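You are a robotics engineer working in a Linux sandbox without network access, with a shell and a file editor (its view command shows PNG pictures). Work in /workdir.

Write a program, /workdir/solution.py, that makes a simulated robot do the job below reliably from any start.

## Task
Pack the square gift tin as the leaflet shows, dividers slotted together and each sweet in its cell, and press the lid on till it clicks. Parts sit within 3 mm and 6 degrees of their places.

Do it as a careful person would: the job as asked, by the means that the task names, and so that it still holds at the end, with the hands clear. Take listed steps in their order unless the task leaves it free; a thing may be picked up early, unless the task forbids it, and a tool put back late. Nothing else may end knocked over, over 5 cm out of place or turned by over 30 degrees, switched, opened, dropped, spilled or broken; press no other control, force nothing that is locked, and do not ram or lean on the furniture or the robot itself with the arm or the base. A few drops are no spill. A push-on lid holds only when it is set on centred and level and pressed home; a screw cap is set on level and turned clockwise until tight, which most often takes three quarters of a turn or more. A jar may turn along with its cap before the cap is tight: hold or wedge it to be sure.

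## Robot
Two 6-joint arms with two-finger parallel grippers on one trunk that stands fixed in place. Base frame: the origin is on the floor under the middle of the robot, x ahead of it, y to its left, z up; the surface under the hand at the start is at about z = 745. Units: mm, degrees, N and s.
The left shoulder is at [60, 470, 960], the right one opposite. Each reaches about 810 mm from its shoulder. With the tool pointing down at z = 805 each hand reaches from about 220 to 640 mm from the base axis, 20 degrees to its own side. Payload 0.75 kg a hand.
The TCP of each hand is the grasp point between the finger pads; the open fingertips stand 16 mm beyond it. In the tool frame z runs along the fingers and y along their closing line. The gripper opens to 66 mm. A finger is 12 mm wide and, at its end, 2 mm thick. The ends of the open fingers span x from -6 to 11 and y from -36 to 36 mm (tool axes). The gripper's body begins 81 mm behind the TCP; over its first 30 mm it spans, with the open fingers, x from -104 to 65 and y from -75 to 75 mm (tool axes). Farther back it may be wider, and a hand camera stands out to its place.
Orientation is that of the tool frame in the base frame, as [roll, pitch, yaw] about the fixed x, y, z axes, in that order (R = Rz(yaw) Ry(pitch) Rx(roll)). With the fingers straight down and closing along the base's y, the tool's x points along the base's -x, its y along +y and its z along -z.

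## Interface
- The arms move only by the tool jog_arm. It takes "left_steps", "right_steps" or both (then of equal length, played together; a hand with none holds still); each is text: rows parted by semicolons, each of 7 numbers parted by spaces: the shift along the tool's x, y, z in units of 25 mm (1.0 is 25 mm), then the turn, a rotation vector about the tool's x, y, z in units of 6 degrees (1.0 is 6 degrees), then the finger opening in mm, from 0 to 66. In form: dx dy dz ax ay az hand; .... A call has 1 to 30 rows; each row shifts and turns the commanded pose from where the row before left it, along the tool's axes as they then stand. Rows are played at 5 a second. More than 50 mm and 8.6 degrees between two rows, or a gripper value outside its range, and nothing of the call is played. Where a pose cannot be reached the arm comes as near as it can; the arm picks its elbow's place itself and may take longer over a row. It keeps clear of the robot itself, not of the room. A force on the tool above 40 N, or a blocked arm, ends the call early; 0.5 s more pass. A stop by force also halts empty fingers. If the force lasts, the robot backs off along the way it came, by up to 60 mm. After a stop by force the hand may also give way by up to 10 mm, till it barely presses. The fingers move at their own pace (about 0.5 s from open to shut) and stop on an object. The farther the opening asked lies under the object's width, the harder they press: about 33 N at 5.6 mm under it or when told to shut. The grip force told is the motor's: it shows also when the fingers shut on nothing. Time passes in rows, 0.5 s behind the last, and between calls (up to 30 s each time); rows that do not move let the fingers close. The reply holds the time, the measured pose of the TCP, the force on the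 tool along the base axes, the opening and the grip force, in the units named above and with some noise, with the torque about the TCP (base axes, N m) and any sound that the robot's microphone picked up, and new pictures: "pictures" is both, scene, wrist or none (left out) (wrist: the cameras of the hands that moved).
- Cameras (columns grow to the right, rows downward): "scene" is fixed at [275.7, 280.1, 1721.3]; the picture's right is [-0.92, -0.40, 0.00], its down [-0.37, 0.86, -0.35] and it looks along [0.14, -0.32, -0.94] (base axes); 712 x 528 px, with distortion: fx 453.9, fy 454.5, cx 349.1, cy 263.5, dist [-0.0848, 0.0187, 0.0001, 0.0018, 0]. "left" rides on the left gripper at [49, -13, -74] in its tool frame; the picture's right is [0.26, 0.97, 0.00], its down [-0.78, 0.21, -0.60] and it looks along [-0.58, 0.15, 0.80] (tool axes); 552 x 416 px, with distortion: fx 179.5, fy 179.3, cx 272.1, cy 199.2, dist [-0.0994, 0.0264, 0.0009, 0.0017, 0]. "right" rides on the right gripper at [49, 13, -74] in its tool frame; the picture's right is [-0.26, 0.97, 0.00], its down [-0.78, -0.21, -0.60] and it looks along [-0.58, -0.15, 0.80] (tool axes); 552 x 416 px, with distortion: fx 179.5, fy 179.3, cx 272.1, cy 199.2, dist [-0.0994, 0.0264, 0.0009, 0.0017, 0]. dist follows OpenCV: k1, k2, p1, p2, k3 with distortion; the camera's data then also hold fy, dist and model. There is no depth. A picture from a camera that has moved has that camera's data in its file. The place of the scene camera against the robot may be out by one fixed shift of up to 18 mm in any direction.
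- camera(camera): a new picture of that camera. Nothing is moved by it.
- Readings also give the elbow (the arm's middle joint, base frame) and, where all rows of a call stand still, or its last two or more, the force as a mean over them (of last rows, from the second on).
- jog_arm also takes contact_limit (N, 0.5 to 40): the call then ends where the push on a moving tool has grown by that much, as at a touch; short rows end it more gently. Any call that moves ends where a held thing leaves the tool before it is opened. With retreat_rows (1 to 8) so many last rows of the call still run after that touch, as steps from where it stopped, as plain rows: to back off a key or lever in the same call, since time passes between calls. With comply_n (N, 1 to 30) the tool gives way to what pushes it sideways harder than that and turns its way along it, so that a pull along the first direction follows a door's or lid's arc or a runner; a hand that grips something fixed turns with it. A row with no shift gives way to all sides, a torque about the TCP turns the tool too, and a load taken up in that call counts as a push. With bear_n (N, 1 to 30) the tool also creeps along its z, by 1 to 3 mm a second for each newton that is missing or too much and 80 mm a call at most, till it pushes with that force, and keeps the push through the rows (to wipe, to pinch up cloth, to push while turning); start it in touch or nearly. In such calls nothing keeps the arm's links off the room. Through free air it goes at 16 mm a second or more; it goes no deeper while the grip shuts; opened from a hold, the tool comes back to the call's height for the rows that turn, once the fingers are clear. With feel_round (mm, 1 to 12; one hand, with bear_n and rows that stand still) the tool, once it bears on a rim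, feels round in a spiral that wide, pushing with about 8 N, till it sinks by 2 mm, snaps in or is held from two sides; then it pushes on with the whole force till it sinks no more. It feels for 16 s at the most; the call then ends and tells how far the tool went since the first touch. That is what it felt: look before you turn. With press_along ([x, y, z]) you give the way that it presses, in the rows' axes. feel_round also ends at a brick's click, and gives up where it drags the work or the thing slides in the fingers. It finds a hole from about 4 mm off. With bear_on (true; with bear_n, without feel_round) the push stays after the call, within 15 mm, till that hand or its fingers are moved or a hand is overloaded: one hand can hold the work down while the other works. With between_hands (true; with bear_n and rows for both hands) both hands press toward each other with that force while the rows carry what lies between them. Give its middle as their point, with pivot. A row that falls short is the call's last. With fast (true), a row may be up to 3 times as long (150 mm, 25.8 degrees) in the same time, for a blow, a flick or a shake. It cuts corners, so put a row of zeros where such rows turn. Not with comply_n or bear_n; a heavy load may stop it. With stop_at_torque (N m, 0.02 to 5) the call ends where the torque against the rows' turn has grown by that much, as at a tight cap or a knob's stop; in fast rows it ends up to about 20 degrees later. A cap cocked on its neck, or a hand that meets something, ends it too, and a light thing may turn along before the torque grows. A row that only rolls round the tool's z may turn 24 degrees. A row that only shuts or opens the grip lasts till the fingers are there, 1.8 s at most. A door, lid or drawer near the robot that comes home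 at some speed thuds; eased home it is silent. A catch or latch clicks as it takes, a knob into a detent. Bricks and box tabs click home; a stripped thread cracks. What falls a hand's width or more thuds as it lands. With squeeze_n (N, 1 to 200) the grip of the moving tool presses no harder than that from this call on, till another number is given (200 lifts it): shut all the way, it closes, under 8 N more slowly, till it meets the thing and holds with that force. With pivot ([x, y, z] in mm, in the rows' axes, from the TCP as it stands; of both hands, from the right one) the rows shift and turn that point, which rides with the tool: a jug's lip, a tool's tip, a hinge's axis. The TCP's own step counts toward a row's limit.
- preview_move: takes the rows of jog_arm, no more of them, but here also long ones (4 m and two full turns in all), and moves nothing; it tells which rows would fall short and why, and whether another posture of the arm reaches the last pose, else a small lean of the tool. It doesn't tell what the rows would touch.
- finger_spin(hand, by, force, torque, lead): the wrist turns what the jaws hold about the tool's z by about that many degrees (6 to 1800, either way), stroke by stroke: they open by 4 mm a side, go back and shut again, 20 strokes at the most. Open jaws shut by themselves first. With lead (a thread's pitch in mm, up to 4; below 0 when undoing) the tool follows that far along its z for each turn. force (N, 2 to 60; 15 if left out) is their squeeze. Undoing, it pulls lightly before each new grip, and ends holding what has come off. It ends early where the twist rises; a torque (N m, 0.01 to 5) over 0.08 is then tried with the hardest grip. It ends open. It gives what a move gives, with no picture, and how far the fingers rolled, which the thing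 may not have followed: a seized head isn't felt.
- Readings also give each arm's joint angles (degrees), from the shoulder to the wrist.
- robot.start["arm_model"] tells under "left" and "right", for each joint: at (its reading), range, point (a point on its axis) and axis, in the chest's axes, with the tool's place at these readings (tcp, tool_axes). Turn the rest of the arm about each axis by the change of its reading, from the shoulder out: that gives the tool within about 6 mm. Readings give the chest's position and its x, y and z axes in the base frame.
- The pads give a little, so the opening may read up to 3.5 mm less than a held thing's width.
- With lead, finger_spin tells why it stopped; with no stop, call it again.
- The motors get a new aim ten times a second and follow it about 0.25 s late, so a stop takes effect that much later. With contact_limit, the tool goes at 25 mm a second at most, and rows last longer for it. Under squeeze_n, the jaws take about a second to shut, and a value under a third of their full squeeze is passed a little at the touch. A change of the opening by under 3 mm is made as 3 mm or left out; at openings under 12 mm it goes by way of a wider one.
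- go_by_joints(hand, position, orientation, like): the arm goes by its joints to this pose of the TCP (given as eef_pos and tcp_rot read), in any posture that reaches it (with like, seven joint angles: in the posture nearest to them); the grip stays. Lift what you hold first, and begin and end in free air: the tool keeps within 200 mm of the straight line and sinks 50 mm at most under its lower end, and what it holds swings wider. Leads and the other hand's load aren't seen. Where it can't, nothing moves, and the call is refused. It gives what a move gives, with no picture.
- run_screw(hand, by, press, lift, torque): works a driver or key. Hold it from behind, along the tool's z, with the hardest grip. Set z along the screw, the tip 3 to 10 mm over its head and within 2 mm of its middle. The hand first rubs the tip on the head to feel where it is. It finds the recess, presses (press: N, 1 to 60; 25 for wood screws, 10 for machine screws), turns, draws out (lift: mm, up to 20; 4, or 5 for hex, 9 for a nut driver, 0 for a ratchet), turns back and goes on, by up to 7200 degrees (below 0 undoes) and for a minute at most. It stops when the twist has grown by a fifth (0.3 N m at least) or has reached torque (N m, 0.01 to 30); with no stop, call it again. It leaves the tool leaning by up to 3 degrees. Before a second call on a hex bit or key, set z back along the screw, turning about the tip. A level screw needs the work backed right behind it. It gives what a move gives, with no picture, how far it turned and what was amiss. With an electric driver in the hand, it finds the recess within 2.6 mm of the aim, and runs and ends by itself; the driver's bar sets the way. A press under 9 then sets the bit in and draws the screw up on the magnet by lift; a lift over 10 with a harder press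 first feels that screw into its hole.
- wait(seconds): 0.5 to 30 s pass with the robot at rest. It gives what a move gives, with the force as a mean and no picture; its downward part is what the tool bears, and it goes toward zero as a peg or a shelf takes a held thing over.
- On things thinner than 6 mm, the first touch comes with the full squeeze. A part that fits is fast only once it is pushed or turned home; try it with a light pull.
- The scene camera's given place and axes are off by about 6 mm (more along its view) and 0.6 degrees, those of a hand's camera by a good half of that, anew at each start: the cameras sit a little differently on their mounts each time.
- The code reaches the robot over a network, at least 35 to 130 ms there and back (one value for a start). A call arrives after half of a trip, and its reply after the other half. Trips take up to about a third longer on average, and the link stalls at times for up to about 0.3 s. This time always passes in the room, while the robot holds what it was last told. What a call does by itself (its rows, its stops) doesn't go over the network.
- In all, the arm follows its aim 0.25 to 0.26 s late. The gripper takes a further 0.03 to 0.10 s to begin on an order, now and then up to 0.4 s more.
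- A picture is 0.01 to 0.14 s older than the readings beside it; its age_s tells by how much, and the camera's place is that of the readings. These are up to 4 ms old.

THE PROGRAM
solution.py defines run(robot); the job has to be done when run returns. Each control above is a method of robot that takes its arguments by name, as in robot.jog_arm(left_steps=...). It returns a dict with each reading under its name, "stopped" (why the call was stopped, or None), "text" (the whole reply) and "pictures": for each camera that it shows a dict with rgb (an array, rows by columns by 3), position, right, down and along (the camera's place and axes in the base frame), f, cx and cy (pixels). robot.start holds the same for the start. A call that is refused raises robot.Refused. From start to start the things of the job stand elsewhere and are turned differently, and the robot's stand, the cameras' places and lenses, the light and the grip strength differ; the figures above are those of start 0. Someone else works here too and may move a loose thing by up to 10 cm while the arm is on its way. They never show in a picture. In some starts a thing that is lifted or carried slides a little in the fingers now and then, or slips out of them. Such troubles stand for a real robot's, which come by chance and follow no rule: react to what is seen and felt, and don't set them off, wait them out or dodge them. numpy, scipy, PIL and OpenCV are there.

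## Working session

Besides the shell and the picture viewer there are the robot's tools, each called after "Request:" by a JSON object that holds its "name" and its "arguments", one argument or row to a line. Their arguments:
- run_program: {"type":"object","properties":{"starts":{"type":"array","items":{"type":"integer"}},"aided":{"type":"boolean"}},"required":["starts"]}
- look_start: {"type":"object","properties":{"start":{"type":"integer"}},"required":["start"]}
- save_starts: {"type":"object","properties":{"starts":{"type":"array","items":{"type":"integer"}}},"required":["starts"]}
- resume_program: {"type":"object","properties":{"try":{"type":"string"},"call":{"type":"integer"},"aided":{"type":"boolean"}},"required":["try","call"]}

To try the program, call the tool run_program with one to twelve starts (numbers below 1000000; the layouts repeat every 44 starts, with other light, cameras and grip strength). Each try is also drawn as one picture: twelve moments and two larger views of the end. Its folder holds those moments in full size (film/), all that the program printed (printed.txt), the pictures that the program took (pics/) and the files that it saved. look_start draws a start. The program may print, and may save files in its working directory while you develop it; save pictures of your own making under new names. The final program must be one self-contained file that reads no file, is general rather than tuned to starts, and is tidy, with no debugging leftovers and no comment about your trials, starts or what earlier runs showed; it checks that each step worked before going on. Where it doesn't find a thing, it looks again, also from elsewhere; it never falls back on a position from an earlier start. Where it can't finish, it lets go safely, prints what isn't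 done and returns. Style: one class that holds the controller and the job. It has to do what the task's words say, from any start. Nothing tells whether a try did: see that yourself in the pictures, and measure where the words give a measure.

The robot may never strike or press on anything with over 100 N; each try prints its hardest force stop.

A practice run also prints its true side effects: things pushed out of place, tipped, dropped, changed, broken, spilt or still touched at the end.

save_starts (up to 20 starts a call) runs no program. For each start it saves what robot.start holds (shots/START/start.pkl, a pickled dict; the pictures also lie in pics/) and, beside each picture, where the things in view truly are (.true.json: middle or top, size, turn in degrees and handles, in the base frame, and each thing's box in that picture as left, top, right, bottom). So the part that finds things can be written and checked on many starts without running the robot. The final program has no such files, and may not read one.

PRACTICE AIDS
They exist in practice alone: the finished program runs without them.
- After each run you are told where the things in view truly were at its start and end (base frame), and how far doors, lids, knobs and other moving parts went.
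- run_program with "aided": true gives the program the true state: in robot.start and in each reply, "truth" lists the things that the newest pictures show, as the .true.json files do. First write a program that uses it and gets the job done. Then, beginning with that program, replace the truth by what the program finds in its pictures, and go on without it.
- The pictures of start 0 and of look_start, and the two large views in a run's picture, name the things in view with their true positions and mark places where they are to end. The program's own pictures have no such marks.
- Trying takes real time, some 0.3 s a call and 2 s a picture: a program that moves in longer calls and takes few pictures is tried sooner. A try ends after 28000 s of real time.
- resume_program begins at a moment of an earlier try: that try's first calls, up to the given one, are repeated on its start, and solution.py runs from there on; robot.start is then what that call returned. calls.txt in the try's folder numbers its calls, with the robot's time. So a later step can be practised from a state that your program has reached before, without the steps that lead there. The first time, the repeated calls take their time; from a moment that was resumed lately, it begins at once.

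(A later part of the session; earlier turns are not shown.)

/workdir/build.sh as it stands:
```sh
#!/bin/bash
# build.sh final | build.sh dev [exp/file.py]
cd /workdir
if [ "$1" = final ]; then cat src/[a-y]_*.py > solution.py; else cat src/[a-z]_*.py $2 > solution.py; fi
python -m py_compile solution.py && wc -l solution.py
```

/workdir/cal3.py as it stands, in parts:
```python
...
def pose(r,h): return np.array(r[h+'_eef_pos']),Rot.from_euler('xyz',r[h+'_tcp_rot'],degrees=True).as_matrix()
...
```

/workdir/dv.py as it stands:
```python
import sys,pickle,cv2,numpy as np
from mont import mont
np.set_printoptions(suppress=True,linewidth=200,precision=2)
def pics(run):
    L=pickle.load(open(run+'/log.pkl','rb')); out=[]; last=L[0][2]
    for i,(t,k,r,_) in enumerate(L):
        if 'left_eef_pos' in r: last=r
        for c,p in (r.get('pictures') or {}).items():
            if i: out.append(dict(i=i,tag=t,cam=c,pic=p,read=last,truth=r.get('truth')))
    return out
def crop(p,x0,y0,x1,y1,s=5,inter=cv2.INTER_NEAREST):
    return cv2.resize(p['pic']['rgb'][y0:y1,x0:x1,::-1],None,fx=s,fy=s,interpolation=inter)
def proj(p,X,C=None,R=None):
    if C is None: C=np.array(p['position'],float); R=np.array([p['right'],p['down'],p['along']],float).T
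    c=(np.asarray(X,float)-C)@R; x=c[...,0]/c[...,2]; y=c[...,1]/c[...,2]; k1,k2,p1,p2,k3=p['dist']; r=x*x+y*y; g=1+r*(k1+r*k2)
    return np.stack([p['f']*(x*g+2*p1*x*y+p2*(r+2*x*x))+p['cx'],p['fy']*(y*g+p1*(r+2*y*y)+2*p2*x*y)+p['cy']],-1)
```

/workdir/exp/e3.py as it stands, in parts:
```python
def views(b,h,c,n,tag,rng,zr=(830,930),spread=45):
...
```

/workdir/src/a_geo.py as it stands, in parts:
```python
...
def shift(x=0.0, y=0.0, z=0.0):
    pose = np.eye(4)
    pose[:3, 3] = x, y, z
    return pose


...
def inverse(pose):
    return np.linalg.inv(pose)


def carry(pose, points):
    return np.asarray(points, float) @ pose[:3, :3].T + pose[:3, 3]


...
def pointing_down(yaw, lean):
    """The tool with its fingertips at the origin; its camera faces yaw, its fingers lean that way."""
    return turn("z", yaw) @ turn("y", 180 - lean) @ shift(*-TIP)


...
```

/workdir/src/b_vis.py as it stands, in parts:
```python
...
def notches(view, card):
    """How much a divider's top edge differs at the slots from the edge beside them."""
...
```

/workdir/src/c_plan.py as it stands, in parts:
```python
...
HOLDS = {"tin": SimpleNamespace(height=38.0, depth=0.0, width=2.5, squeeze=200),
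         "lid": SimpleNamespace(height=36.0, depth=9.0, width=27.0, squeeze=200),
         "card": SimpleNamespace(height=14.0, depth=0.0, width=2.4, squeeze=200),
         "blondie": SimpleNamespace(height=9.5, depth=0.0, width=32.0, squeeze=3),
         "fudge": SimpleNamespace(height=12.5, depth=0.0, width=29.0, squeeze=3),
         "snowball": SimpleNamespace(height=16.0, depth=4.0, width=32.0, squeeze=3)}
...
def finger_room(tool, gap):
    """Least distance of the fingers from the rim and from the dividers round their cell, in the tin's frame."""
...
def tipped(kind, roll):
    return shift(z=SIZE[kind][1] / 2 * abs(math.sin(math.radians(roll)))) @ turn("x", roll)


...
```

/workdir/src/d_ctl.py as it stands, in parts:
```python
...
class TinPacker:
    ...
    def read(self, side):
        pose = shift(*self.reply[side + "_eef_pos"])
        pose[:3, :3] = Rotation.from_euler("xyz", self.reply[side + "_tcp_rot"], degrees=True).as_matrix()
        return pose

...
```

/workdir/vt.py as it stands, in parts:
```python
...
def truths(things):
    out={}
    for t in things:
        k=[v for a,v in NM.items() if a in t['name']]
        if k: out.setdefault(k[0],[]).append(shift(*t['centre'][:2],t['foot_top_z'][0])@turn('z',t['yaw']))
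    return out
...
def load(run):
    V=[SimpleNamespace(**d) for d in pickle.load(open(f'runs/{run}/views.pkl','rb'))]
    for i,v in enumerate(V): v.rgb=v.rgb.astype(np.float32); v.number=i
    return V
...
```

```bash
cd /workdir && cat ev.py lg.sh tr.sh rs.sh ed.py && ls runs | tail -30 && df -h . && nproc
```

```text
from vt import *
exec(open('src/c_plan.py').read()); exec(open('src/d_ctl.py').read().split('class ')[0])
import glob
for r in sorted(glob.glob('runs/%s*/views.pkl'%sys.argv[1]),key=lambda r:int(r.split('start')[1].split('/')[0])):
    V=pickle.load(open(r,'rb')); res={}
    for v in V:
        if not v['truth']: continue
        T=truths(v['truth'])
        if 'tin' not in T: continue
        tin=T['tin'][0]
        for t in v['truth']:
            k=[b for a,b in NM.items() if a in t['name'] and 'holder' not in t['name']]
            if not k or k[0]=='tin': continue
            k=k[0]; p=inverse(tin)@shift(*t['centre'][:2],t['foot_top_z'][0])@turn('z',t['yaw'])
            for i,(kk,pl) in enumerate(STEPS):
                if kk==k and np.linalg.norm((p-pl)[:3,3])<8: res[i]=(np.linalg.norm((p-pl)[:3,3]),0 if k=='snowball' else abs(wrap(yaw_of(p)-yaw_of(pl),180 if k in('fudge','card') else 90)),t['tilt'])
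    print(r.split('/')[1],' '.join('%s%.1f%s%s'%(STEPS[i][0][0],d,'/%d'%a if a>1 else '','t%d'%t if t else '') for i,(d,a,t) in sorted(res.items())))
#!/bin/bash
# compact log
grep -v -E "fit tin|learn " /workdir/runs/$1/log.txt | sed -E 's/ trim \[[^]]*\]//; s/  +/ /g; s/\[ /[/g; s/ \]/]/g'
#!/bin/bash
# tr.sh RUN before [count]: lines before troubles
/workdir/lg.sh $1 | grep -v -E "^ #[0-9]+ (move|fingers)" | grep -m ${3:-99} -B $2 TROUBLE | cut -c1-190
#!/bin/bash
# rs.sh RUN N [code]
cd /workdir; printf 'def main(j):\n    j.restore("%s", %s)\n    %s\n' $1 $2 "${3:-j.fill()}" > exp/resume.py; ./build.sh dev exp/resume.py
def sub(p,a,b):
    p='/workdir/src/'+p+'.py'; s=open(p).read(); assert s.count(a)==1,(p,a,s.count(a)); open(p,'w').write(s.replace(a,b))
def fn(p,name,new):
    """replace a whole def"""
    import re
    p='/workdir/src/'+p+'.py'; L=open(p).read().split('\n')
    i=[k for k,l in enumerate(L) if re.match(r'( {4})?def %s\('%name,l)]; assert len(i)==1,(name,i); i=i[0]
    ind=len(L[i])-len(L[i].lstrip()); j=i+1
    while j<len(L) and (not L[j].strip() or len(L[j])-len(L[j].lstrip())>ind): j+=1
    k=j
    while not L[j-1].strip(): j-=1
    open(p,'w').write('\n'.join(L[:i]+(new.strip('\n').split('\n')+L[j:] if new else L[k:])))
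013_start0
014_start1
015_start0
016_start0
017_start0
018_start0
019_start1
019_start11
019_start15
019_start6
020_start10
020_start2
020_start3
020_start4
020_start5
020_start7
020_start8
020_start9
021_start11
021_start15
021_start18
021_start19
021_start20
021_start26
021_start3
021_start5
021_start6
021_start7
021_start8
021_start9
Filesystem      Size  Used Avail Use% Mounted on
/dev/vda        252G  7.9G   74G  10% /
2
```

View /workdir/start0/pics/000_scene.png

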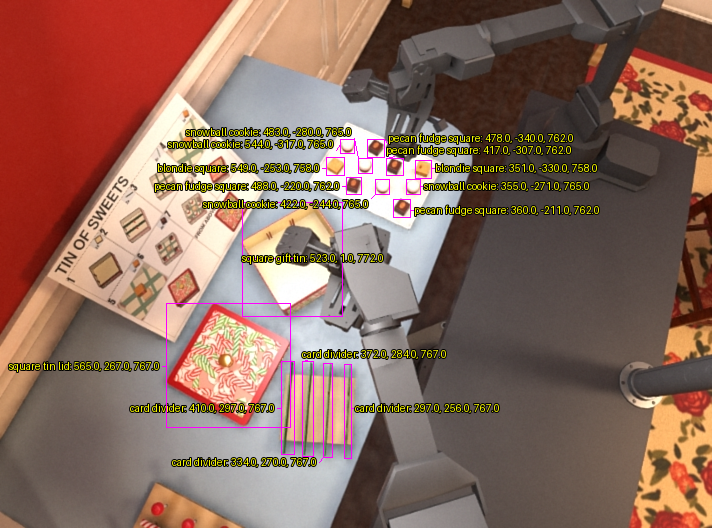

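```bash
cd /workdir && cat t20.py vt.py && ./build.sh dev && python t20.py 2>&1 | tail -40
```

```text
from vt import *
import glob
for r in sorted(glob.glob('runs/021*/views.pkl')):
  run=r.split('/')[1]; out=[]
  for v in load(run):
    F=[f for f in v.fits if f[0]=='card']
    if not F or 'confirm' not in v.tag: continue
    p=v.pose@F[-1][1]; C=[t for t in v.truth if t['name']=='card divider']
    if not C: continue
    t=min(C,key=lambda t:np.linalg.norm(p[:2,3]-t['centre'][:2]))
    out.append('%s%.2f(%d)'%('U' if t['tilt']<90 else 'd',notches(v,p),carry(inverse(p),t['centre'])[0]))
  if out: print(run,' '.join(out))
from dv import *
import json,time
exec(open('src/a_geo.py').read()+open('src/b_vis.py').read())
NM={'gift':'tin','lid':'lid','divider':'card','fudge':'fudge','snow':'snowball','blond':'blondie'}
def truths(things):
    out={}
    for t in things:
        k=[v for a,v in NM.items() if a in t['name']]
        if k: out.setdefault(k[0],[]).append(shift(*t['centre'][:2],t['foot_top_z'][0])@turn('z',t['yaw']))
    return out
def truth(s): return truths(json.load(open(f'shots/{s}/pics/000_scene.true.json'))['things'])
def calviews(s,tags):
    CAL=pickle.load(open('cal5.pkl','rb')); out=[]
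    for e in pics(f'runs/006_start{s}'):
        if e['tag'] in tags:
            h=e['cam']; v=make_view(e['pic']); c=CAL[s,h]; M=np.eye(4); M[:3,3],M[:3,:3]=c['m']; sg=-1 if h=='left' else 1
            q=joints_for(h,v.pose@inverse(M))+c['x'][:6]*[sg,1,1,sg,1,sg]; M[:3,3],M[:3,:3]=c['true']; v.tool=tool_pose(h,q); v.raw=v.pose; v.pose=v.tool@M
            v.gap=e['read'][h+'_finger_gap']; v.hands=gripper(v.tool,v.gap); v.side=h; out.append(v)
    return out
def draw(v,items,sc=2,mask=False,solids=()):
    im=cv2.resize(v.rgb[:,:,::-1].astype(np.uint8),None,fx=sc,fy=sc,interpolation=cv2.INTER_CUBIC)
    if mask:
        h,w=v.rgb.shape[:2]; g=np.stack(np.meshgrid(np.arange(w),np.arange(h)),-1).reshape(-1,1,2).astype(float)
        K=np.array([[v.focal[0],0,v.centre[0]],[0,v.focal[1],v.centre[1]],[0,0,1]]); u=cv2.undistortPoints(g,K,np.array(v.dist))[:,0]
        m=blocked(v.pose[:3,3],carry(v.pose,np.c_[u,np.ones(len(u))]*300),v.hands).reshape(h,w).astype(np.uint8)
        cv2.drawContours(im,cv2.findContours(cv2.resize(m,None,fx=sc,fy=sc),cv2.RETR_LIST,cv2.CHAIN_APPROX_NONE)[0],-1,(0,255,0),1)
    for it in items:
        k,p=it[:2]; col=it[2] if len(it)>2 else (255,255,0)
        for e in EDGES[k](carry(inverse(p),v.pose[:3,3])):
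            X=carry(p,e[1]); X=X[~blocked(v.pose[:3,3],X,[*v.hands,*solids] if k!='finger' else [])]
            for u in project(v,X):
                if abs(u).max()<2000: cv2.circle(im,tuple(np.round(((u+.5)*sc-.5)*16).astype(int).tolist()),14,col,-1,cv2.LINE_AA,4)
    return im
def around(v,im,P,sc,r=60):
    u=((project(v,np.array(P)))*sc).astype(int); r=int(r*sc); im=np.pad(im,((r,r),(r,r),(0,0))); u=np.clip(u,0,np.array(im.shape[1::-1])-2*r)
    return im[u[1]:u[1]+2*r,u[0]:u[0]+2*r]

def rect(v,pose,xr,yr,res=4,grid=10):
    xs=np.arange(xr[0],xr[1],1/res);ys=np.arange(yr[1],yr[0],-1/res)
    G=np.stack(np.meshgrid(xs,ys,[0]),-1)[:,:,0]
    im=cv2.remap(v.rgb,project(v,carry(pose,G)).astype(np.float32),None,cv2.INTER_CUBIC).clip(0,255).astype(np.uint8)[:,:,::-1].copy()
    if grid:
        for x in range(-300,300,grid):
            for y in range(-300,300,grid):
                cv2.circle(im,(int(round((x-xr[0])*res)),int(round((yr[1]-y)*res))),2 if x==0 or y==0 else 1,(255,255,0),-1)
    return im

def load(run):
    V=[SimpleNamespace(**d) for d in pickle.load(open(f'runs/{run}/views.pkl','rb'))]
    for i,v in enumerate(V): v.rgb=v.rgb.astype(np.float32); v.number=i
    return V
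def bgr(v,sc=1): return cv2.resize(v.rgb[:,:,::-1].astype(np.uint8),None,fx=sc,fy=sc,interpolation=cv2.INTER_AREA if sc<1 else cv2.INTER_CUBIC)
def label(im,t): im=im.copy(); cv2.putText(im,str(t),(4,16),0,.5,(0,0,0),3); cv2.putText(im,str(t),(4,16),0,.5,(255,255,0),1); return im
S8=[1, 6, 11, 15, 18, 19, 20, 26, 2, 13, 27, 30]
def shown(v,sc=1,mask=False,guess=False,kinds=None):
    it=[(k,v.pose@g,(255,0,255)) for k,p,g in v.fits if guess and (not kinds or k in kinds)]+[(k,v.pose@p) for k,p,g in v.fits if not kinds or k in kinds]
    return label(draw(v,it,sc,mask),'%d #%d %s'%(v.number,v.call,v.tag))
1636 solution.py
021_start11 U0.57(-2) U0.45(-2) d0.03(-2) d-0.03(-2) d0.03(-3) d0.08(-3)
021_start15 U0.70(1) U0.62(1) d0.08(-1) d0.06(-1) d0.03(1) d0.02(1)
021_start18 U0.84(-2) U0.86(0) d0.06(-1) d0.03(-1) d0.02(0) d-0.02(-1)
021_start19 d0.07(2) d-0.05(2) d0.03(3) d0.04(3)
021_start20 U0.88(2) U0.87(2) d0.05(2) d-0.07(1) d0.03(5) d0.00(3)
021_start26 U0.88(1) U0.76(1) d0.09(0) d-0.07(1) d0.09(0) d-0.01(1)
021_start3 U0.23(-1) U0.01(-2)
021_start5 U0.73(0) U0.36(-1) U0.58(1) U0.32(0) d0.12(3) d-0.08(-1) d0.03(0) d-0.08(-2)
021_start6 U0.59(-2) U0.76(-2) d0.06(-4) d0.02(-4) d0.04(-1) d0.03(-1)
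021_start7 U0.91(0) U0.82(-1) U0.83(1) U0.61(0) d0.06(0) d-0.04(0) d0.05(0) d-0.04(-1)
021_start8 U0.82(-1) U0.75(-2) U1.23(-2) U0.61(-3)
021_start9 U0.74(1) U0.74(1) U1.06(0) U0.70(0) d0.03(1) d-0.02(2) d0.05(2) d-0.02(2)
```

```bash
cd /workdir && cat > t21.py <<'E'
from vt import *
import glob
for r in sorted(glob.glob('runs/02[01]*/views.pkl')):
  run=r.split('/')[1]; out={'U':[],'d':[]}
  for v in load(run):
    if 'take_stock' not in v.tag: continue
    C=[t for t in v.truth or [] if t['name']=='card divider']
    for f in v.fits:
      if f[0]!='card' or not C: continue
      p=v.pose@f[1]
      t=min(C,key=lambda t:np.linalg.norm(p[:2,3]-t['centre'][:2]))
      d=carry(inverse(p),t['centre'])
      if abs(d[1])<6 and abs(d[0])<30: out['U' if t['tilt']<90 else 'd'].append('%.2f(%d)'%(notches(v,p),d[0]))
  print(run,' '.join(out['U']),'|',' '.join(out['d']))
E
python t21.py
```

```text
020_start10  | 
020_start2 0.19(3) 0.81(5) | 0.02(5) 0.04(4) 0.02(10) -0.01(8) 0.04(7) 0.00(6)
020_start3  | 
020_start4 0.22(2) 0.25(1) 0.29(0) 0.76(1) | 0.22(2) -0.15(0) 0.08(0) 0.04(0)
020_start5 0.31(0) 0.07(21) | -0.01(0) 0.02(25) -0.00(1) 0.05(4)
020_start7 0.62(2) 0.74(0) | -0.04(1) -0.02(1)
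020_start8 0.53(-2) 0.48(-3) | 0.01(-5) 0.02(-9)
020_start9  | 
021_start11  | 
021_start15  | 
021_start18  | 
021_start19  | 
021_start20  | 
021_start26  | 
021_start3 0.45(-2) 0.12(-2) 0.99(1) | 0.08(-3) 0.01(-1) 0.08(1)
021_start5 0.22(0) 0.06(23) 0.81(0) | 0.05(1) 0.09(5) 0.04(1) 0.04(7)
021_start6  | 
021_start7 0.47(2) 0.70(1) | 0.05(1) -0.03(1)
021_start8 0.42(-2) 0.23(-3) 1.24(-2) | 0.05(-5) 0.04(0) 0.07(-19) 0.05(-18) 0.10(14) 0.03(-3) 0.08(5) 0.08(5)
021_start9 0.64(2) 0.62(2) | 0.00(2) 0.08(2)
```

```bash
cd /workdir && cat > /tmp/r.py <<'E'
from vt import *
exec(open('src/c_plan.py').read())
for kind,cell,hs in (('fudge',(60,60),(12.5,14.5)),('snowball',(0,60),(16,))):
 for h in hs:
  for lg in (4,5):
    print(kind,h,lg,[ (roll,[round(finger_room(shift(*cell,4)@tipped(kind,roll)@shift(z=h)@pointing_down(0,lean)@shift(z=HOLDS[kind].depth),HOLDS[kind].width+lg),1) for lean in (0,12,-12)]) for roll in (0,3,4,6,7,9)])
E
PYTHONPATH=. python /tmp/r.py | sed 's/np.float64//g'; grep -h PICK runs/021*/log.txt | grep fudge | awk '{print}' | head -60; python ev.py 02
```

```text
  PICK right fudge [ 550. -208.] [ 0. 60.] cost 17.0 lean 4 roll 0 0 yaw 12 turn 0
  PICK left fudge [301.  -2.] [ 60. -60.] cost 9.3 lean 0 roll 0 4 yaw 1 turn 0
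  PICK right fudge [ 561. -327.] [60. 60.] cost 9.3 lean 0 roll 0 4 yaw 2 turn 0
  PICK left fudge [301.  58.] [60. 60.] cost 15.0 lean 0 roll -7 -4 yaw -90 turn -0
  PICK right fudge [ 495. -306.] [-60. -60.] cost 8.3 lean 0 roll 0 -4 yaw 96 turn 0
  PICK right fudge [ 422. -221.] [-60.  60.] cost 7.7 lean 0 roll 0 4 yaw 90 turn 0
  PICK right fudge [300. -62.] [-60.  60.] cost 12.6 lean 0 roll -7 -4 yaw -0 turn 0
  PICK right fudge [ 455. -167.] [60.  0.] cost 15.8 lean 0 roll 0 0 yaw 97 turn 180
  PICK left fudge [281.   4.] [-60. -60.] cost 8.5 lean 0 roll 0 4 yaw -1 turn 180
  PICK right fudge [ 452. -287.] [ 60. -60.] cost 9.0 lean 0 roll 0 4 yaw 82 turn 180
  PICK right fudge [ 326. -164.] [-60.  60.] cost 8.0 lean 0 roll 0 -4 yaw -9 turn 0
  PICK right fudge [ 389. -258.] [60. 60.] cost 7.6 lean 0 roll 0 4 yaw -2 turn 0
  PICK right fudge [280. -53.] [60. 60.] cost 14.7 lean 0 roll -4 -4 yaw -1 turn 0
  PICK right fudge [ 569. -217.] [-60.   0.] cost 18.4 lean 4 roll 0 0 yaw 102 turn 0
  PICK left fudge [326.  20.] [60. 60.] cost 9.1 lean 0 roll 0 4 yaw 2 turn 0
  PICK right fudge [ 571. -338.] [-60.  60.] cost 14.3 lean 4 roll 0 7 yaw -15 turn -180
  PICK right fudge [ 507. -311.] [ 60. -60.] cost 9.4 lean 0 roll 0 -4 yaw -1 turn -180
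  PICK right fudge [ 442. -219.] [-60. -60.] cost 7.9 lean 0 roll 0 4 yaw -9 turn -180
  PICK right fudge [ 481. -233.] [-60. -60.] cost 17.3 lean 8 roll 0 -7 yaw 10 turn 0
  PICK right fudge [ 485. -353.] [ 60. -60.] cost 8.6 lean 0 roll 0 4 yaw 83 turn 180
  PICK right fudge [ 420. -327.] [-60.  60.] cost 7.8 lean 0 roll 0 -4 yaw 1 turn 0
  PICK right fudge [ 353. -237.] [60. 60.] cost 7.6 lean 0 roll 0 4 yaw -5 turn 0
  PICK right fudge [ 521. -281.] [ 0. 60.] cost 16.0 lean 0 roll 0 0 yaw -5 turn 0
  PICK left fudge [286.  -5.] [ 60. -60.] cost 8.8 lean 0 roll 0 4 yaw 2 turn 0
  PICK right fudge [ 500. -399.] [60. 60.] cost 8.8 lean 0 roll 0 4 yaw 75 turn 0
  PICK left fudge [284.  55.] [60. 60.] cost 15.8 lean 0 roll -7 4 yaw -88 turn 180
  PICK right fudge [ 441. -361.] [-60. -60.] cost 8.0 lean 0 roll 0 -4 yaw 81 turn 0
  PICK right fudge [ 394. -259.] [-60.  60.] cost 7.6 lean 0 roll 0 4 yaw 75 turn 0
  PICK right fudge [287. -61.] [-60.  60.] cost 13.7 lean 0 roll -7 -4 yaw 1 turn 0
  PICK right fudge [ 530. -166.] [60.  0.] cost 16.4 lean 4 roll 0 0 yaw 81 turn 180
  PICK left fudge [275.  34.] [-60. -60.] cost 8.0 lean 0 roll 0 4 yaw 2 turn 180
  PICK right fudge [ 405. -135.] [ 60. -60.] cost 12.2 lean 0 roll 0 7 yaw 70 turn 180
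  PICK right fudge [ 499. -283.] [-60.  60.] cost 8.4 lean 0 roll 0 -4 yaw -19 turn 0
  PICK right fudge [395. -23.] [-60.  60.] cost 21.2 lean 0 roll -7 -4 yaw -1 turn -0
  PICK right fudge [ 444. -241.] [60. 60.] cost 7.8 lean 0 roll 0 4 yaw -16 turn 0
  PICK right fudge [ 551. -175.] [-60.   0.] cost 17.7 lean 4 roll 0 0 yaw 94 turn 0
  PICK left fudge [315.  16.] [60. 60.] cost 8.7 lean 0 roll 0 4 yaw 2 turn 0
  PICK right fudge [ 546. -294.] [-60.  60.] cost 11.6 lean 0 roll 0 7 yaw -12 turn -180
  PICK right fudge [ 572. -302.] [-60.  60.] cost 11.9 lean 0 roll 0 7 yaw 82 turn 0
  PICK right fudge [ 420. -165.] [ 60. -60.] cost 8.7 lean 0 roll 0 -4 yaw -10 turn -180
  PICK right fudge [ 481. -261.] [-60. -60.] cost 7.8 lean 0 roll 0 4 yaw -3 turn -180
  PICK right fudge [ 525. -219.] [ 0. 60.] cost 16.1 lean 0 roll 0 0 yaw 12 turn 0
  PICK left fudge [281.  -6.] [ 60. -60.] cost 8.7 lean 0 roll 0 4 yaw 2 turn 0
  PICK right fudge [ 532. -337.] [60. 60.] cost 8.8 lean 0 roll 0 4 yaw 87 turn 180
  PICK right fudge [ 465. -313.] [-60. -60.] cost 8.1 lean 0 roll 0 -4 yaw 93 turn 0
  PICK right fudge [ 397. -223.] [-60.  60.] cost 7.6 lean 0 roll 0 4 yaw 85 turn 0
  PICK right fudge [ 529. -307.] [ 60. -60.] cost 8.4 lean 0 roll 0 4 yaw 15 turn 0
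  PICK left fudge [368.  -4.] [ 60. -60.] cost 14.7 lean 0 roll 4 4 yaw -93 turn 0
  PICK right fudge [ 540. -427.] [60. 60.] cost 7.9 lean 0 roll 0 4 yaw 1 turn 0
  PICK right fudge [251.   4.] [60. 60.] cost 13.3 lean 0 roll 4 4 yaw -4 turn -180
  PICK right fudge [ 473. -405.] [-60. -60.] cost 7.7 lean 0 roll 0 -4 yaw 7 turn 0
  PICK right fudge [ 400. -318.] [-60.  60.] cost 7.6 lean 0 roll 0 -4 yaw -3 turn 0
020_start2 c0.0 c0.0 c0.0t177 c0.0t180 b0.0 b2.2 f1.4 f1.0 f1.0 f1.4 s1.4 s1.0 s2.0 s1.0 l1.8
020_start3 
021_start3 c6.0t3
020_start4 c1.0 c0.1 c0.1t180 c0.1t180 b1.4 b1.0 f1.1 f1.1/2 f1.3 f1.3 s1.5 s1.5 s0.1 s1.0 l2.1
020_start5 c0.5
021_start5 c0.6 c0.4 c0.6t179 c0.4t180 b1.4 b1.4/2 f3.1 f1.6/2 f2.0 f1.0 s0.9 s2.3 s0.2 s1.3 l1.5
021_start6 c0.1 c0.1 c0.1t180 c1.0t180 b1.0 b1.4 f1.9 f1.1 f1.3 f2.1 s2.2 s1.5 s0.1 s1.3 l1.5
020_start7 c1.1 c0.4 c0.6t180 c0.4t180 b1.0 b1.0 f2.7/1 f1.2 f0.8 f1.0 s1.1 s1.3 s0.9 s1.5 l5.0t4
021_start7 c1.0 c1.0 c1.0t180 c0.1t177 b1.4 b1.4/2 f1.1 f1.0 f0.1 f1.1/90 s1.5 s1.3 s0.9 s1.5 l1.8
020_start8 c1.0 c1.0 c1.0t178 c1.0t180 b1.0 b2.0
021_start8 c1.5t5
020_start9 
021_start9 c1.1 c0.6 c0.4t178 c0.6t180 b0.0 b0.0 f2.2 f2.0 f2.5 f0.8 s1.3 s0.2 s0.2 s0.9 l1.5
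020_start10 c0.5 c1.1 c1.1t180 c0.5t180 b2.0 b1.0 f1.0 f1.0 f1.5 f2.3 s0.0 s1.4 s1.0 s1.0 l1.8
021_start11 c1.4 c1.0 c1.0t180 c1.4t180 b4.1/3 b2.2 f1.0 f2.2 f2.1 f0.1/2 s1.0 s1.0 s1.5 s1.0 l2.1
021_start15 c0.5 c1.5 c0.5t180 c1.1/2t180 b3.2 b1.0 f0.1 f2.3 f0.9 f1.4 s1.0 s1.0 s0.0 s1.0 l1.5
021_start18 c1.5 c0.5 c1.1t176 c1.1t180 b1.4 b1.4 f0.1 f2.9/2 f1.1/90 f1.3 s1.4 s0.0 s1.4 s1.4 l1.1t1
021_start19 c0.6 c1.2t180 c5.1t175
021_start20 c1.1 c1.1 c1.1/1t176 c1.1/2t179 b0.0 b0.0 f0.9 f2.2 f1.0 f0.9 s1.0 s1.0 s2.2 s1.4 l1.1t1
021_start26 c0.0 c1.4 c0.0t180 c0.0t180 b1.4 b1.4 f1.0 f1.4/2 f2.2 f2.0/3 s1.0 s1.0 s1.0 s0.0 l1.8Traceback (most recent call last):
  File "/tmp/r.py", line 1, in <module>
    from vt import *
  File "/workdir/vt.py", line 1, in <module>
    from dv import *
  File "/workdir/dv.py", line 1, in <module>
    import sys,pickle,cv2,numpy as np
ModuleNotFoundError: No module named 'cv2'
```

```bash
cd /workdir && PYTHONPATH=.:$PYTHONPATH python /tmp/r.py | sed 's/np.float64//g'; cat > /tmp/c.py <<'E'
from vt import *
import glob
for r in sorted(glob.glob('runs/02[01]*/views.pkl')):
    V=pickle.load(open(r,'rb')); last=None; out=[]
    for i,v in enumerate(V):
        if not v['truth']: continue
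        T=truths(v['truth'])
        if 'tin' not in T: continue
        tin=T['tin'][0]
        c=tuple(min(t['tilt'],180-t['tilt']) for t in v['truth'] if t['name']=='card divider' and np.abs(carry(inverse(tin),t['centre'])).max()<35 and t['foot_top_z'][0]<751)
        if c and max(c)!=last: last=max(c); out.append('%d:%d'%(i,last))
    print(r.split('/')[1],' '.join(out))
E
PYTHONPATH=.:$PYTHONPATH python /tmp/c.py
```

```text
fudge 12.5 4 [(0, [(-4.1), (-5.8), (-6.5)]), (3, [(-0.5), (-2.1), (-2.7)]), (4, [(0.6), (-0.9), (-1.5)]), (6, [(1.2), (0.1), (-0.5)]), (7, [(0.6), (-0.5), (-0.9)]), (9, [(-0.7), (-1.8), (-2.2)])]
fudge 12.5 5 [(0, [(-4.6), (-6.3), (-7.0)]), (3, [(-1.0), (-2.6), (-3.2)]), (4, [(0.2), (-1.4), (-2.0)]), (6, [(0.6), (-0.4), (-0.8)]), (7, [(0.0), (-1.1), (-1.4)]), (9, [(-1.2), (-2.4), (-2.7)])]
fudge 14.5 4 [(0, [(-3.2), (-4.8), (-5.5)]), (3, [(0.4), (-1.1), (-1.7)]), (4, [(1.5), (0.1), (-0.5)]), (6, [(2.1), (1.1), (0.8)]), (7, [(1.5), (0.5), (0.2)]), (9, [(0.3), (-0.7), (-1.1)])]
fudge 14.5 5 [(0, [(-3.7), (-5.3), (-6.0)]), (3, [(-0.1), (-1.6), (-2.2)]), (4, [(1.0), (-0.4), (-1.0)]), (6, [(1.6), (0.6), (0.3)]), (7, [(1.0), (-0.0), (-0.3)]), (9, [(-0.2), (-1.3), (-1.6)])]
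snowball 16 4 [(0, [(-5.9), (-7.5), (-8.2)]), (3, [(-2.2), (-3.7), (-4.3)]), (4, [(-1.0), (-2.5), (-3.1)]), (6, [(-0.5), (-1.6), (-1.9)]), (7, [(-1.1), (-2.2), (-2.6)]), (9, [(-2.3), (-3.5), (-3.8)])]
snowball 16 5 [(0, [(-6.4), (-8.0), (-8.7)]), (3, [(-2.6), (-4.2), (-4.8)]), (4, [(-1.5), (-3.0), (-3.6)]), (6, [(-1.1), (-2.1), (-2.5)]), (7, [(-1.7), (-2.7), (-3.1)]), (9, [(-2.9), (-4.0), (-4.4)])]
020_start10 46:0 61:1 63:0 78:1 92:2 94:1 100:0 123:3 126:4 128:3 133:4 138:0 151:2 162:0
020_start2 44:1 46:0 59:1 61:0 76:1 80:0 89:1 95:0 149:1 154:0 159:4 164:3
020_start3 
020_start4 47:1 49:0 77:1 81:0 94:2 96:1 100:5 108:4 130:3 161:2 168:1 178:0
020_start5 48:1 50:0
020_start7 45:1 47:0 88:3 90:0 124:1 131:0
020_start8 44:1 46:0 74:1 76:2 80:1 87:2 89:6 91:2
020_start9 
021_start11 46:1 62:0 75:1 77:0 94:1 100:0 160:3 162:4 186:1 206:0
021_start15 47:0 55:1 63:0 108:1 110:0 114:4 134:1 139:4 144:2 149:1 170:2 172:0 177:2 187:1 189:0
021_start18 43:0 45:1 51:0 53:1 61:0 74:1 76:0 89:1 93:0 108:1 112:5 142:0 158:1 160:2 175:4
021_start19 46:1 48:0 84:1 88:0 92:1 96:0 98:1 102:0 113:1 117:0 121:1 125:0 127:2 128:1 129:0
021_start20 43:0 85:1 87:0 102:2 118:1 123:0 128:1 133:4
021_start26 44:1 46:0 76:1 85:0 89:1 97:0 117:1 127:0 135:2 137:4 155:0
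021_start3 
021_start5 47:1 49:0 62:2 64:0 77:2 79:1 83:0 90:2 92:3 98:5 118:4 123:0 159:2 175:1
021_start6 51:0 75:2 77:0 106:5 130:3 135:1 148:0 153:2 158:0
021_start7 43:1 45:0 75:1 79:0 104:1 114:0 124:1 142:4 155:3
021_start8 46:0
021_start9 42:1 44:0 74:1 87:2 89:0 95:2 105:1 115:0 118:4 125:2 130:1 143:2 148:3 161:2
```

```bash
cd /workdir && for r in runs/02[01]*; do echo -n "$(basename $r): "; grep -E "PICK|follow|TROUBLE" $r/log.txt | awk '/PICK/{k=$3; f=1; next} /TROUBLE/{printf "[%s] ", substr($0,9,30); next} f{ s=$0; sub(/.*tip \[/,"",s); sub(/\]/,"",s); split(s,a," "); printf "%s%.0f/%.0f ", substr(k,1,1), a[1], a[3]; f=0}'; echo; done
```

```text
020_start10: c1/13 c1/11 c1/11 c-0/13 b0/9 b5/4 b0/13 [the fudge is not where it was] f1/14 f-1/13 f1/13 f0/13 f-1/12 f0/13 f0/13 s-1/12 s1/13 s0/11 s0/10 l2/28 
020_start2: c-0/12 c1/12 c-0/13 c-0/13 b-1/10 b0/10 f-1/13 f-0/12 f-1/13 f0/14 f-1/13 f-1/14 [the right arm stopped: stopped] s1/13 s-1/12 s0/13 s1/10 s0/12 l1/35 
020_start3: [66.1 is not a number from 0 to] [66.1 is not a number from 0 to] [66.1 is not a number from 0 to] [66.1 is not a number from 0 to] [66.1 is not a number from 0 to] [66.1 is not a number from 0 to] [66.1 is not a number from 0 to] [66.1 is not a number from 0 to] [66.1 is not a number from 0 to] [66.1 is not a number from 0 to] [66.1 is not a number from 0 to] [66.1 is not a number from 0 to] 
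020_start4: c-2/14 c-0/13 c1/12 c0/13 b1/10 b-0/10 b1/9 f0/14 f0/12 f-1/12 f0/12 f-0/12 f-0/13 s1/12 s1/10 s-0/10 s1/9 s1/9 s-0/12 s-1/12 [the lid is not where it was] l1/27 
020_start5: c-2/13 c-0/17 [the card does not show in the ] [the card does not show in the ] [the card does not show in the ] [the card does not show in the ] [the card does not show in the ] [the card does not show in the ] 
020_start7: c-2/14 c0/14 c-2/15 c-1/16 b1/10 b-0/10 f-1/14 f0/14 f-2/19 f-0/14 f-1/16 f-0/13 s-0/13 s-0/12 s-1/13 s-1/12 l1/27 [the lid does not go over the r] [the lid does not go over the r] [the lid does not go over the r] [the lid does not go over the r] [the lid does not go over the r] [the lid does not go over the r] 
020_start8: c-1/14 c-0/15 c-2/18 c-1/17 [the blondie is not where it wa] b1/7 b-0/9 [the blondie does not show in t] [the blondie does not show in t] [the blondie does not show in t] [the blondie does not show in t] [the blondie does not show in t] [the blondie does not show in t] 
020_start9: [66.1 is not a number from 0 to] [66.1 is not a number from 0 to] [66.1 is not a number from 0 to] [66.1 is not a number from 0 to] [66.1 is not a number from 0 to] [66.1 is not a number from 0 to] [66.1 is not a number from 0 to] [66.1 is not a number from 0 to] [66.1 is not a number from 0 to] [66.1 is not a number from 0 to] [66.1 is not a number from 0 to] [66.1 is not a number from 0 to] 
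021_start11: c-3/13 c-1/14 c0/13 c-1/14 b-1/8 b0/9 b2/9 f-1/14 f-0/12 f0/15 f1/15 f-1/14 f-2/14 f0/15 s-1/14 s-1/12 s-1/13 s-0/11 [the snowball is not where it w] s-1/12 l1/28 
021_start15: c-1/12 c2/14 c-2/15 c-1/15 b1/9 b0/13 f0/16 f-1/12 f-0/14 f-0/13 f-1/12 f-0/14 s-1/13 s-0/12 s-0/11 s1/11 s1/11 l1/27 [the lid does not go over the r] 
021_start18: c-3/16 c-1/19 c-1/14 c-2/15 b-0/10 b0/10 b0/10 f-1/14 f-1/13 f-1/17 f-2/12 f-0/13 s-1/15 s1/12 s1/14 s-0/12 s0/12 l1/33 
021_start19: c0/12 c-0/13 c-0/13 [the divider has not gone home] [the divider has not gone home] [the tin is not where it was] [the tin is not where it was] [the tin is not where it was] [the tin is not where it was] 
021_start20: c-1/15 c-2/15 c-3/16 c-2/15 b0/12 b-1/9 f-0/12 f0/14 f-1/13 f-0/13 s-1/12 s-1/12 s-0/12 s-1/11 l1/28 
021_start26: c-1/18 c0/13 c-1/13 c1/14 b1/9 b-1/9 f-1/13 f0/13 f0/14 f-0/15 f-0/13 f-0/13 f1/15 s-0/14 s-1/12 s-1/13 s0/12 l1/28 
021_start3: c0/14 [the tin is not where it was] [the tin is not to be seen] [the tin is not to be seen] [the tin is not to be seen] [the tin is not to be seen] [the tin is not to be seen] 
021_start5: c-2/14 c-3/14 c-4/15 c-3/15 b0/7 b0/8 f1/11 f-0/14 f-0/14 f-1/11 f0/16 f0/12 s-1/11 s2/12 s0/10 s-0/10 s1/12 l-0/28 
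021_start6: c-1/14 c-3/16 c-2/13 c-1/14 b1/11 b-0/9 f-0/12 f0/12 [the fudge is not where it was] f-1/12 f1/12 f-1/12 s-1/12 s1/13 s0/12 s0/11 l2/27 
021_start7: c-2/14 c1/14 c-1/13 c-2/16 b1/11 b-1/9 f-1/13 f1/13 f1/14 f-0/14 f1/13 s-2/12 s-1/12 s1/13 s-0/12 l-0/27 
021_start8: c-2/14 c0/20 [the tin is not where it was] [the tin is not to be seen] [the tin is not to be seen] [the tin is not to be seen] [the tin is not to be seen] [the tin is not to be seen] [the left arm stopped: stopped ] 
021_start9: c1/13 c-1/13 c-1/13 c0/14 b-1/9 b-0/9 f-1/11 f0/14 f-1/12 f0/14 f-1/13 f-2/11 s0/13 s-1/11 s0/11 s2/12 l0/27 
```

```bash
cd /workdir && cat lid.py && python lid.py 021 2>&1 | cut -c1-400
```

```text
from vt import *
import glob
for r in sorted(glob.glob('runs/%s*/views.pkl'%sys.argv[1])):
  run=r.split('/')[1]; V=pickle.load(open(r,'rb')); s=''; t0=None
  for v in V:
    v=SimpleNamespace(**v)
    if 'follow' in v.tag and v.fits and v.fits[-1][0]=='lid':
        L=[t for t in v.truth if 'lid' in t['name']]; T=[t for t in v.truth if 'gift' in t['name']]
        if not(L and T): continue
        L,T=L[0],T[0]; t0=t0 or T['centre']; d=np.subtract(L['centre'],T['centre'])-(0,0,36)
        m=np.subtract(T['centre'],t0)
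        if d[2]<24: s+=' | %d %d %d t%d y%d'%(*d,L['tilt'],wrap(L['yaw']-T['yaw'],90))+(' tin %d %d %d t%d'%(*m,T['tilt']) if np.any(m) else '')
  if s: print(run[4:],t0[:2],s)
start11 [363.0, -4.0]  | -2 -1 21 t0 y0 | -1 -1 2 t0 y0 tin -1 2 0 t0
start15 [335.0, 7.0]  | -1 -1 23 t0 y0 | 0 -4 6 t4 y0 tin 0 -1 0 t0 | 0 -2 6 t4 y0 tin 0 -1 0 t0 | -1 -1 5 t3 y0 tin -1 2 0 t0 | -1 0 5 t2 y0 tin -1 3 0 t0 | -4 -1 22 t0 y0 tin -1 4 0 t0 | 0 0 1 t0 y1 tin -1 4 0 t0
start18 [389.0, 21.0]  | -2 -2 21 t0 y0 | 1 0 2 t1 y0 tin 0 -2 0 t0
start20 [336.0, -3.0]  | -1 -2 23 t1 y0 | -1 0 2 t1 y0 tin 0 -1 0 t0
start26 [349.0, 1.0]  | -1 0 22 t0 y0 | 0 -1 1 t0 y0
start5 [338.0, 40.0]  | 0 1 23 t0 y0 | 6 -5 12 t6 y-1 | 6 -5 12 t5 y-1 | 1 0 11 t1 y0 | 0 0 2 t0 y0 tin -2 4 0 t0
start6 [376.0, 13.0]  | 0 0 1 t0 y0
start7 [337.0, -4.0]  | 1 -2 22 t0 y0 | 0 1 2 t0 y0 tin 1 -1 0 t0
start9 [310.0, -58.0]  | 0 2 21 t0 y0 | 0 0 1 t0 y0 tin 1 -2 0 t0
```

```bash
cd /workdir && ./lg.sh 021_start15 | awk '/PICK left lid/{f=1} f' | grep -E "move|follow|TROUBLE|heard" | sed -n 12,48p | cut -c1-150
```

```text
 #633 move r [475.9 -204.8 857.6] miss [-2.7 -0.3 -1.3] F [-1.2, -0.5, -1.5] gap 0.0
 #635 move l [711.8 293. 841.6] miss [-1.2 1. -2.] F [10.0, -1.8, -0.8] gap 26.4
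 #636 move l [600.6 294. 839.6] miss [2.7 -1.4 1.2] F [3.4, -1.2, -1.9] gap 26.4
 #637 move l [342.5 3.8 841.6] miss [0.3 -3.7 3.2] F [1.6, -3.5, -1.5] gap 26.4
 follow lid in tin [-1.58 3.74 72.78] [0.83 -0.29 90.32] tip [1.08 2.83 27.07]
 #639 move l [341.5 3.7 833.5] miss [1.3 -1.1 2.7] F [-0.2, 1.1, 0.1] gap 26.4
 #640 move l [341.5 3.7 833.5] miss [1.1 -2. 2.9] F [0.3, -1.1, -0.4] gap 26.4
 #641 move l [341.5 3.7 833.5] miss [0.9 -0.3 0.9] F [1.1, -1.9, -1.4] gap 26.4
 follow lid in tin [-1.47 0.37 62.47] [0.26 0.02 90.26] tip [1.03 2.4 27.03]
 #644 move l [343.5 2.7 829.5] miss [-0.6 0.3 -2.2] F [-1.2, 3.3, -1.9] gap 26.4
 #645 move l [343.5 2.7 829.5] miss [-0.8 -1.2 -1.5] F [0.6, -3.2, -1.9] gap 26.4
 #646 move l [343.5 2.7 829.5] miss [-0.9 0.2 -1.5] F [-0.3, 2.1, -2.6] gap 26.4
 #647 move l [343.5 2.7 829.5] miss [0.1 -1.1 -0.2] F [1.3, -2.5, -1.2] gap 26.4
 #648 move l [343.5 2.7 829.5] miss [-0.6 0.2 -0.5] F [-0.1, 1.4, -1.6] gap 26.4
 #649 move l [343.5 2.7 810.5] miss [0. -3.9 6.9] F [-0.9, 1.0, -0.5] gap 26.4
 follow lid in tin [0.49 1.84 46.34] [-0.24 4.28 89.91] tip [1.18 2.86 26.28]
 #651 move l [343.3 6.2 810.5] miss [-0. -5.9 6.3] F [0.2, -1.5, 1.0] gap 26.4
 follow lid in tin [0.76 0.52 45.73] [-0.23 3.96 90.02] tip [1.14 2.86 26.29]
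 #653 move l [343.1 9.7 810.5] miss [-1.5 -4.5 5.5] F [-0.6, -1.1, 0.3] gap 26.4
 follow lid in tin [2.03 -3.74 44.96] [0.1 3.11 90.62] tip [0.96 2.5 26.16]
 #655 move l [343.2 13.2 810.5] miss [-1.7 -6.6 5.] F [-0.1, -3.1, 0.2] gap 26.4
 follow lid in tin [2.13 -5.19 44.45] [0.09 2.66 90.51] tip [1.17 2.53 26.19]
TROUBLE the lid does not go over the rim
 #658 move l [341.7 6.5 841.1] miss [0.1 0.3 1.8] F [-1.6, 3.4, -0.9] gap 26.4
 #659 move l [360. 430. 1000.] miss [2.3 0.8 2.4] F [1.1, 0.4, -0.1] gap 26.4
 #661 move r [332. -11.5 984.6] miss [-0.6 -0.2 -1.5] F [0.9, 0.1, -0.9] gap 0.0
 #664 move r [475.6 -199.6 857.6] miss [-3. 0.5 0.8] F [4.0, 1.7, 0.4] gap 0.0
 #666 move l [339.7 8.7 841.2] miss [-2.1 -0.6 -1.1] F [1.6, -1.4, -2.4] gap 26.4
 follow lid in tin [1.88 0.33 68.86] [0.37 -0.28 90.12] tip [1.64 2.45 26.2]
 #668 move l [339.6 8.2 832.7] miss [-1.3 -1.2 0.9] F [1.1, -2.8, -0.9] gap 26.4
 follow lid in tin [1.14 1.17 62.36] [-0.05 -0.18 90.08] tip [1.81 2.27 26.19]
 #671 move l [341.6 7.6 828.7] miss [-0.7 -1.1 1.] F [-1.1, 4.0, -1.9] gap 26.4
 #672 move l [341.6 7.6 828.7] miss [0.6 -1.2 1.3] F [-1.3, 1.5, -1.4] gap 26.4
 #673 move l [341.6 7.6 828.7] miss [-0.3 0.1 -0.9] F [0.0, 1.0, -2.3] gap 26.4
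 #674 move l [341.6 7.6 809.7] miss [0.3 -0.1 2.9] F [0.2, 1.3, 1.0] gap 26.4
 follow lid in tin [0.12 0.37 41.45] [-0.17 0.35 90.09] tip [1.42 2.62 26.19]
 #676 jog_arm {'heard': 'snap'} 
```

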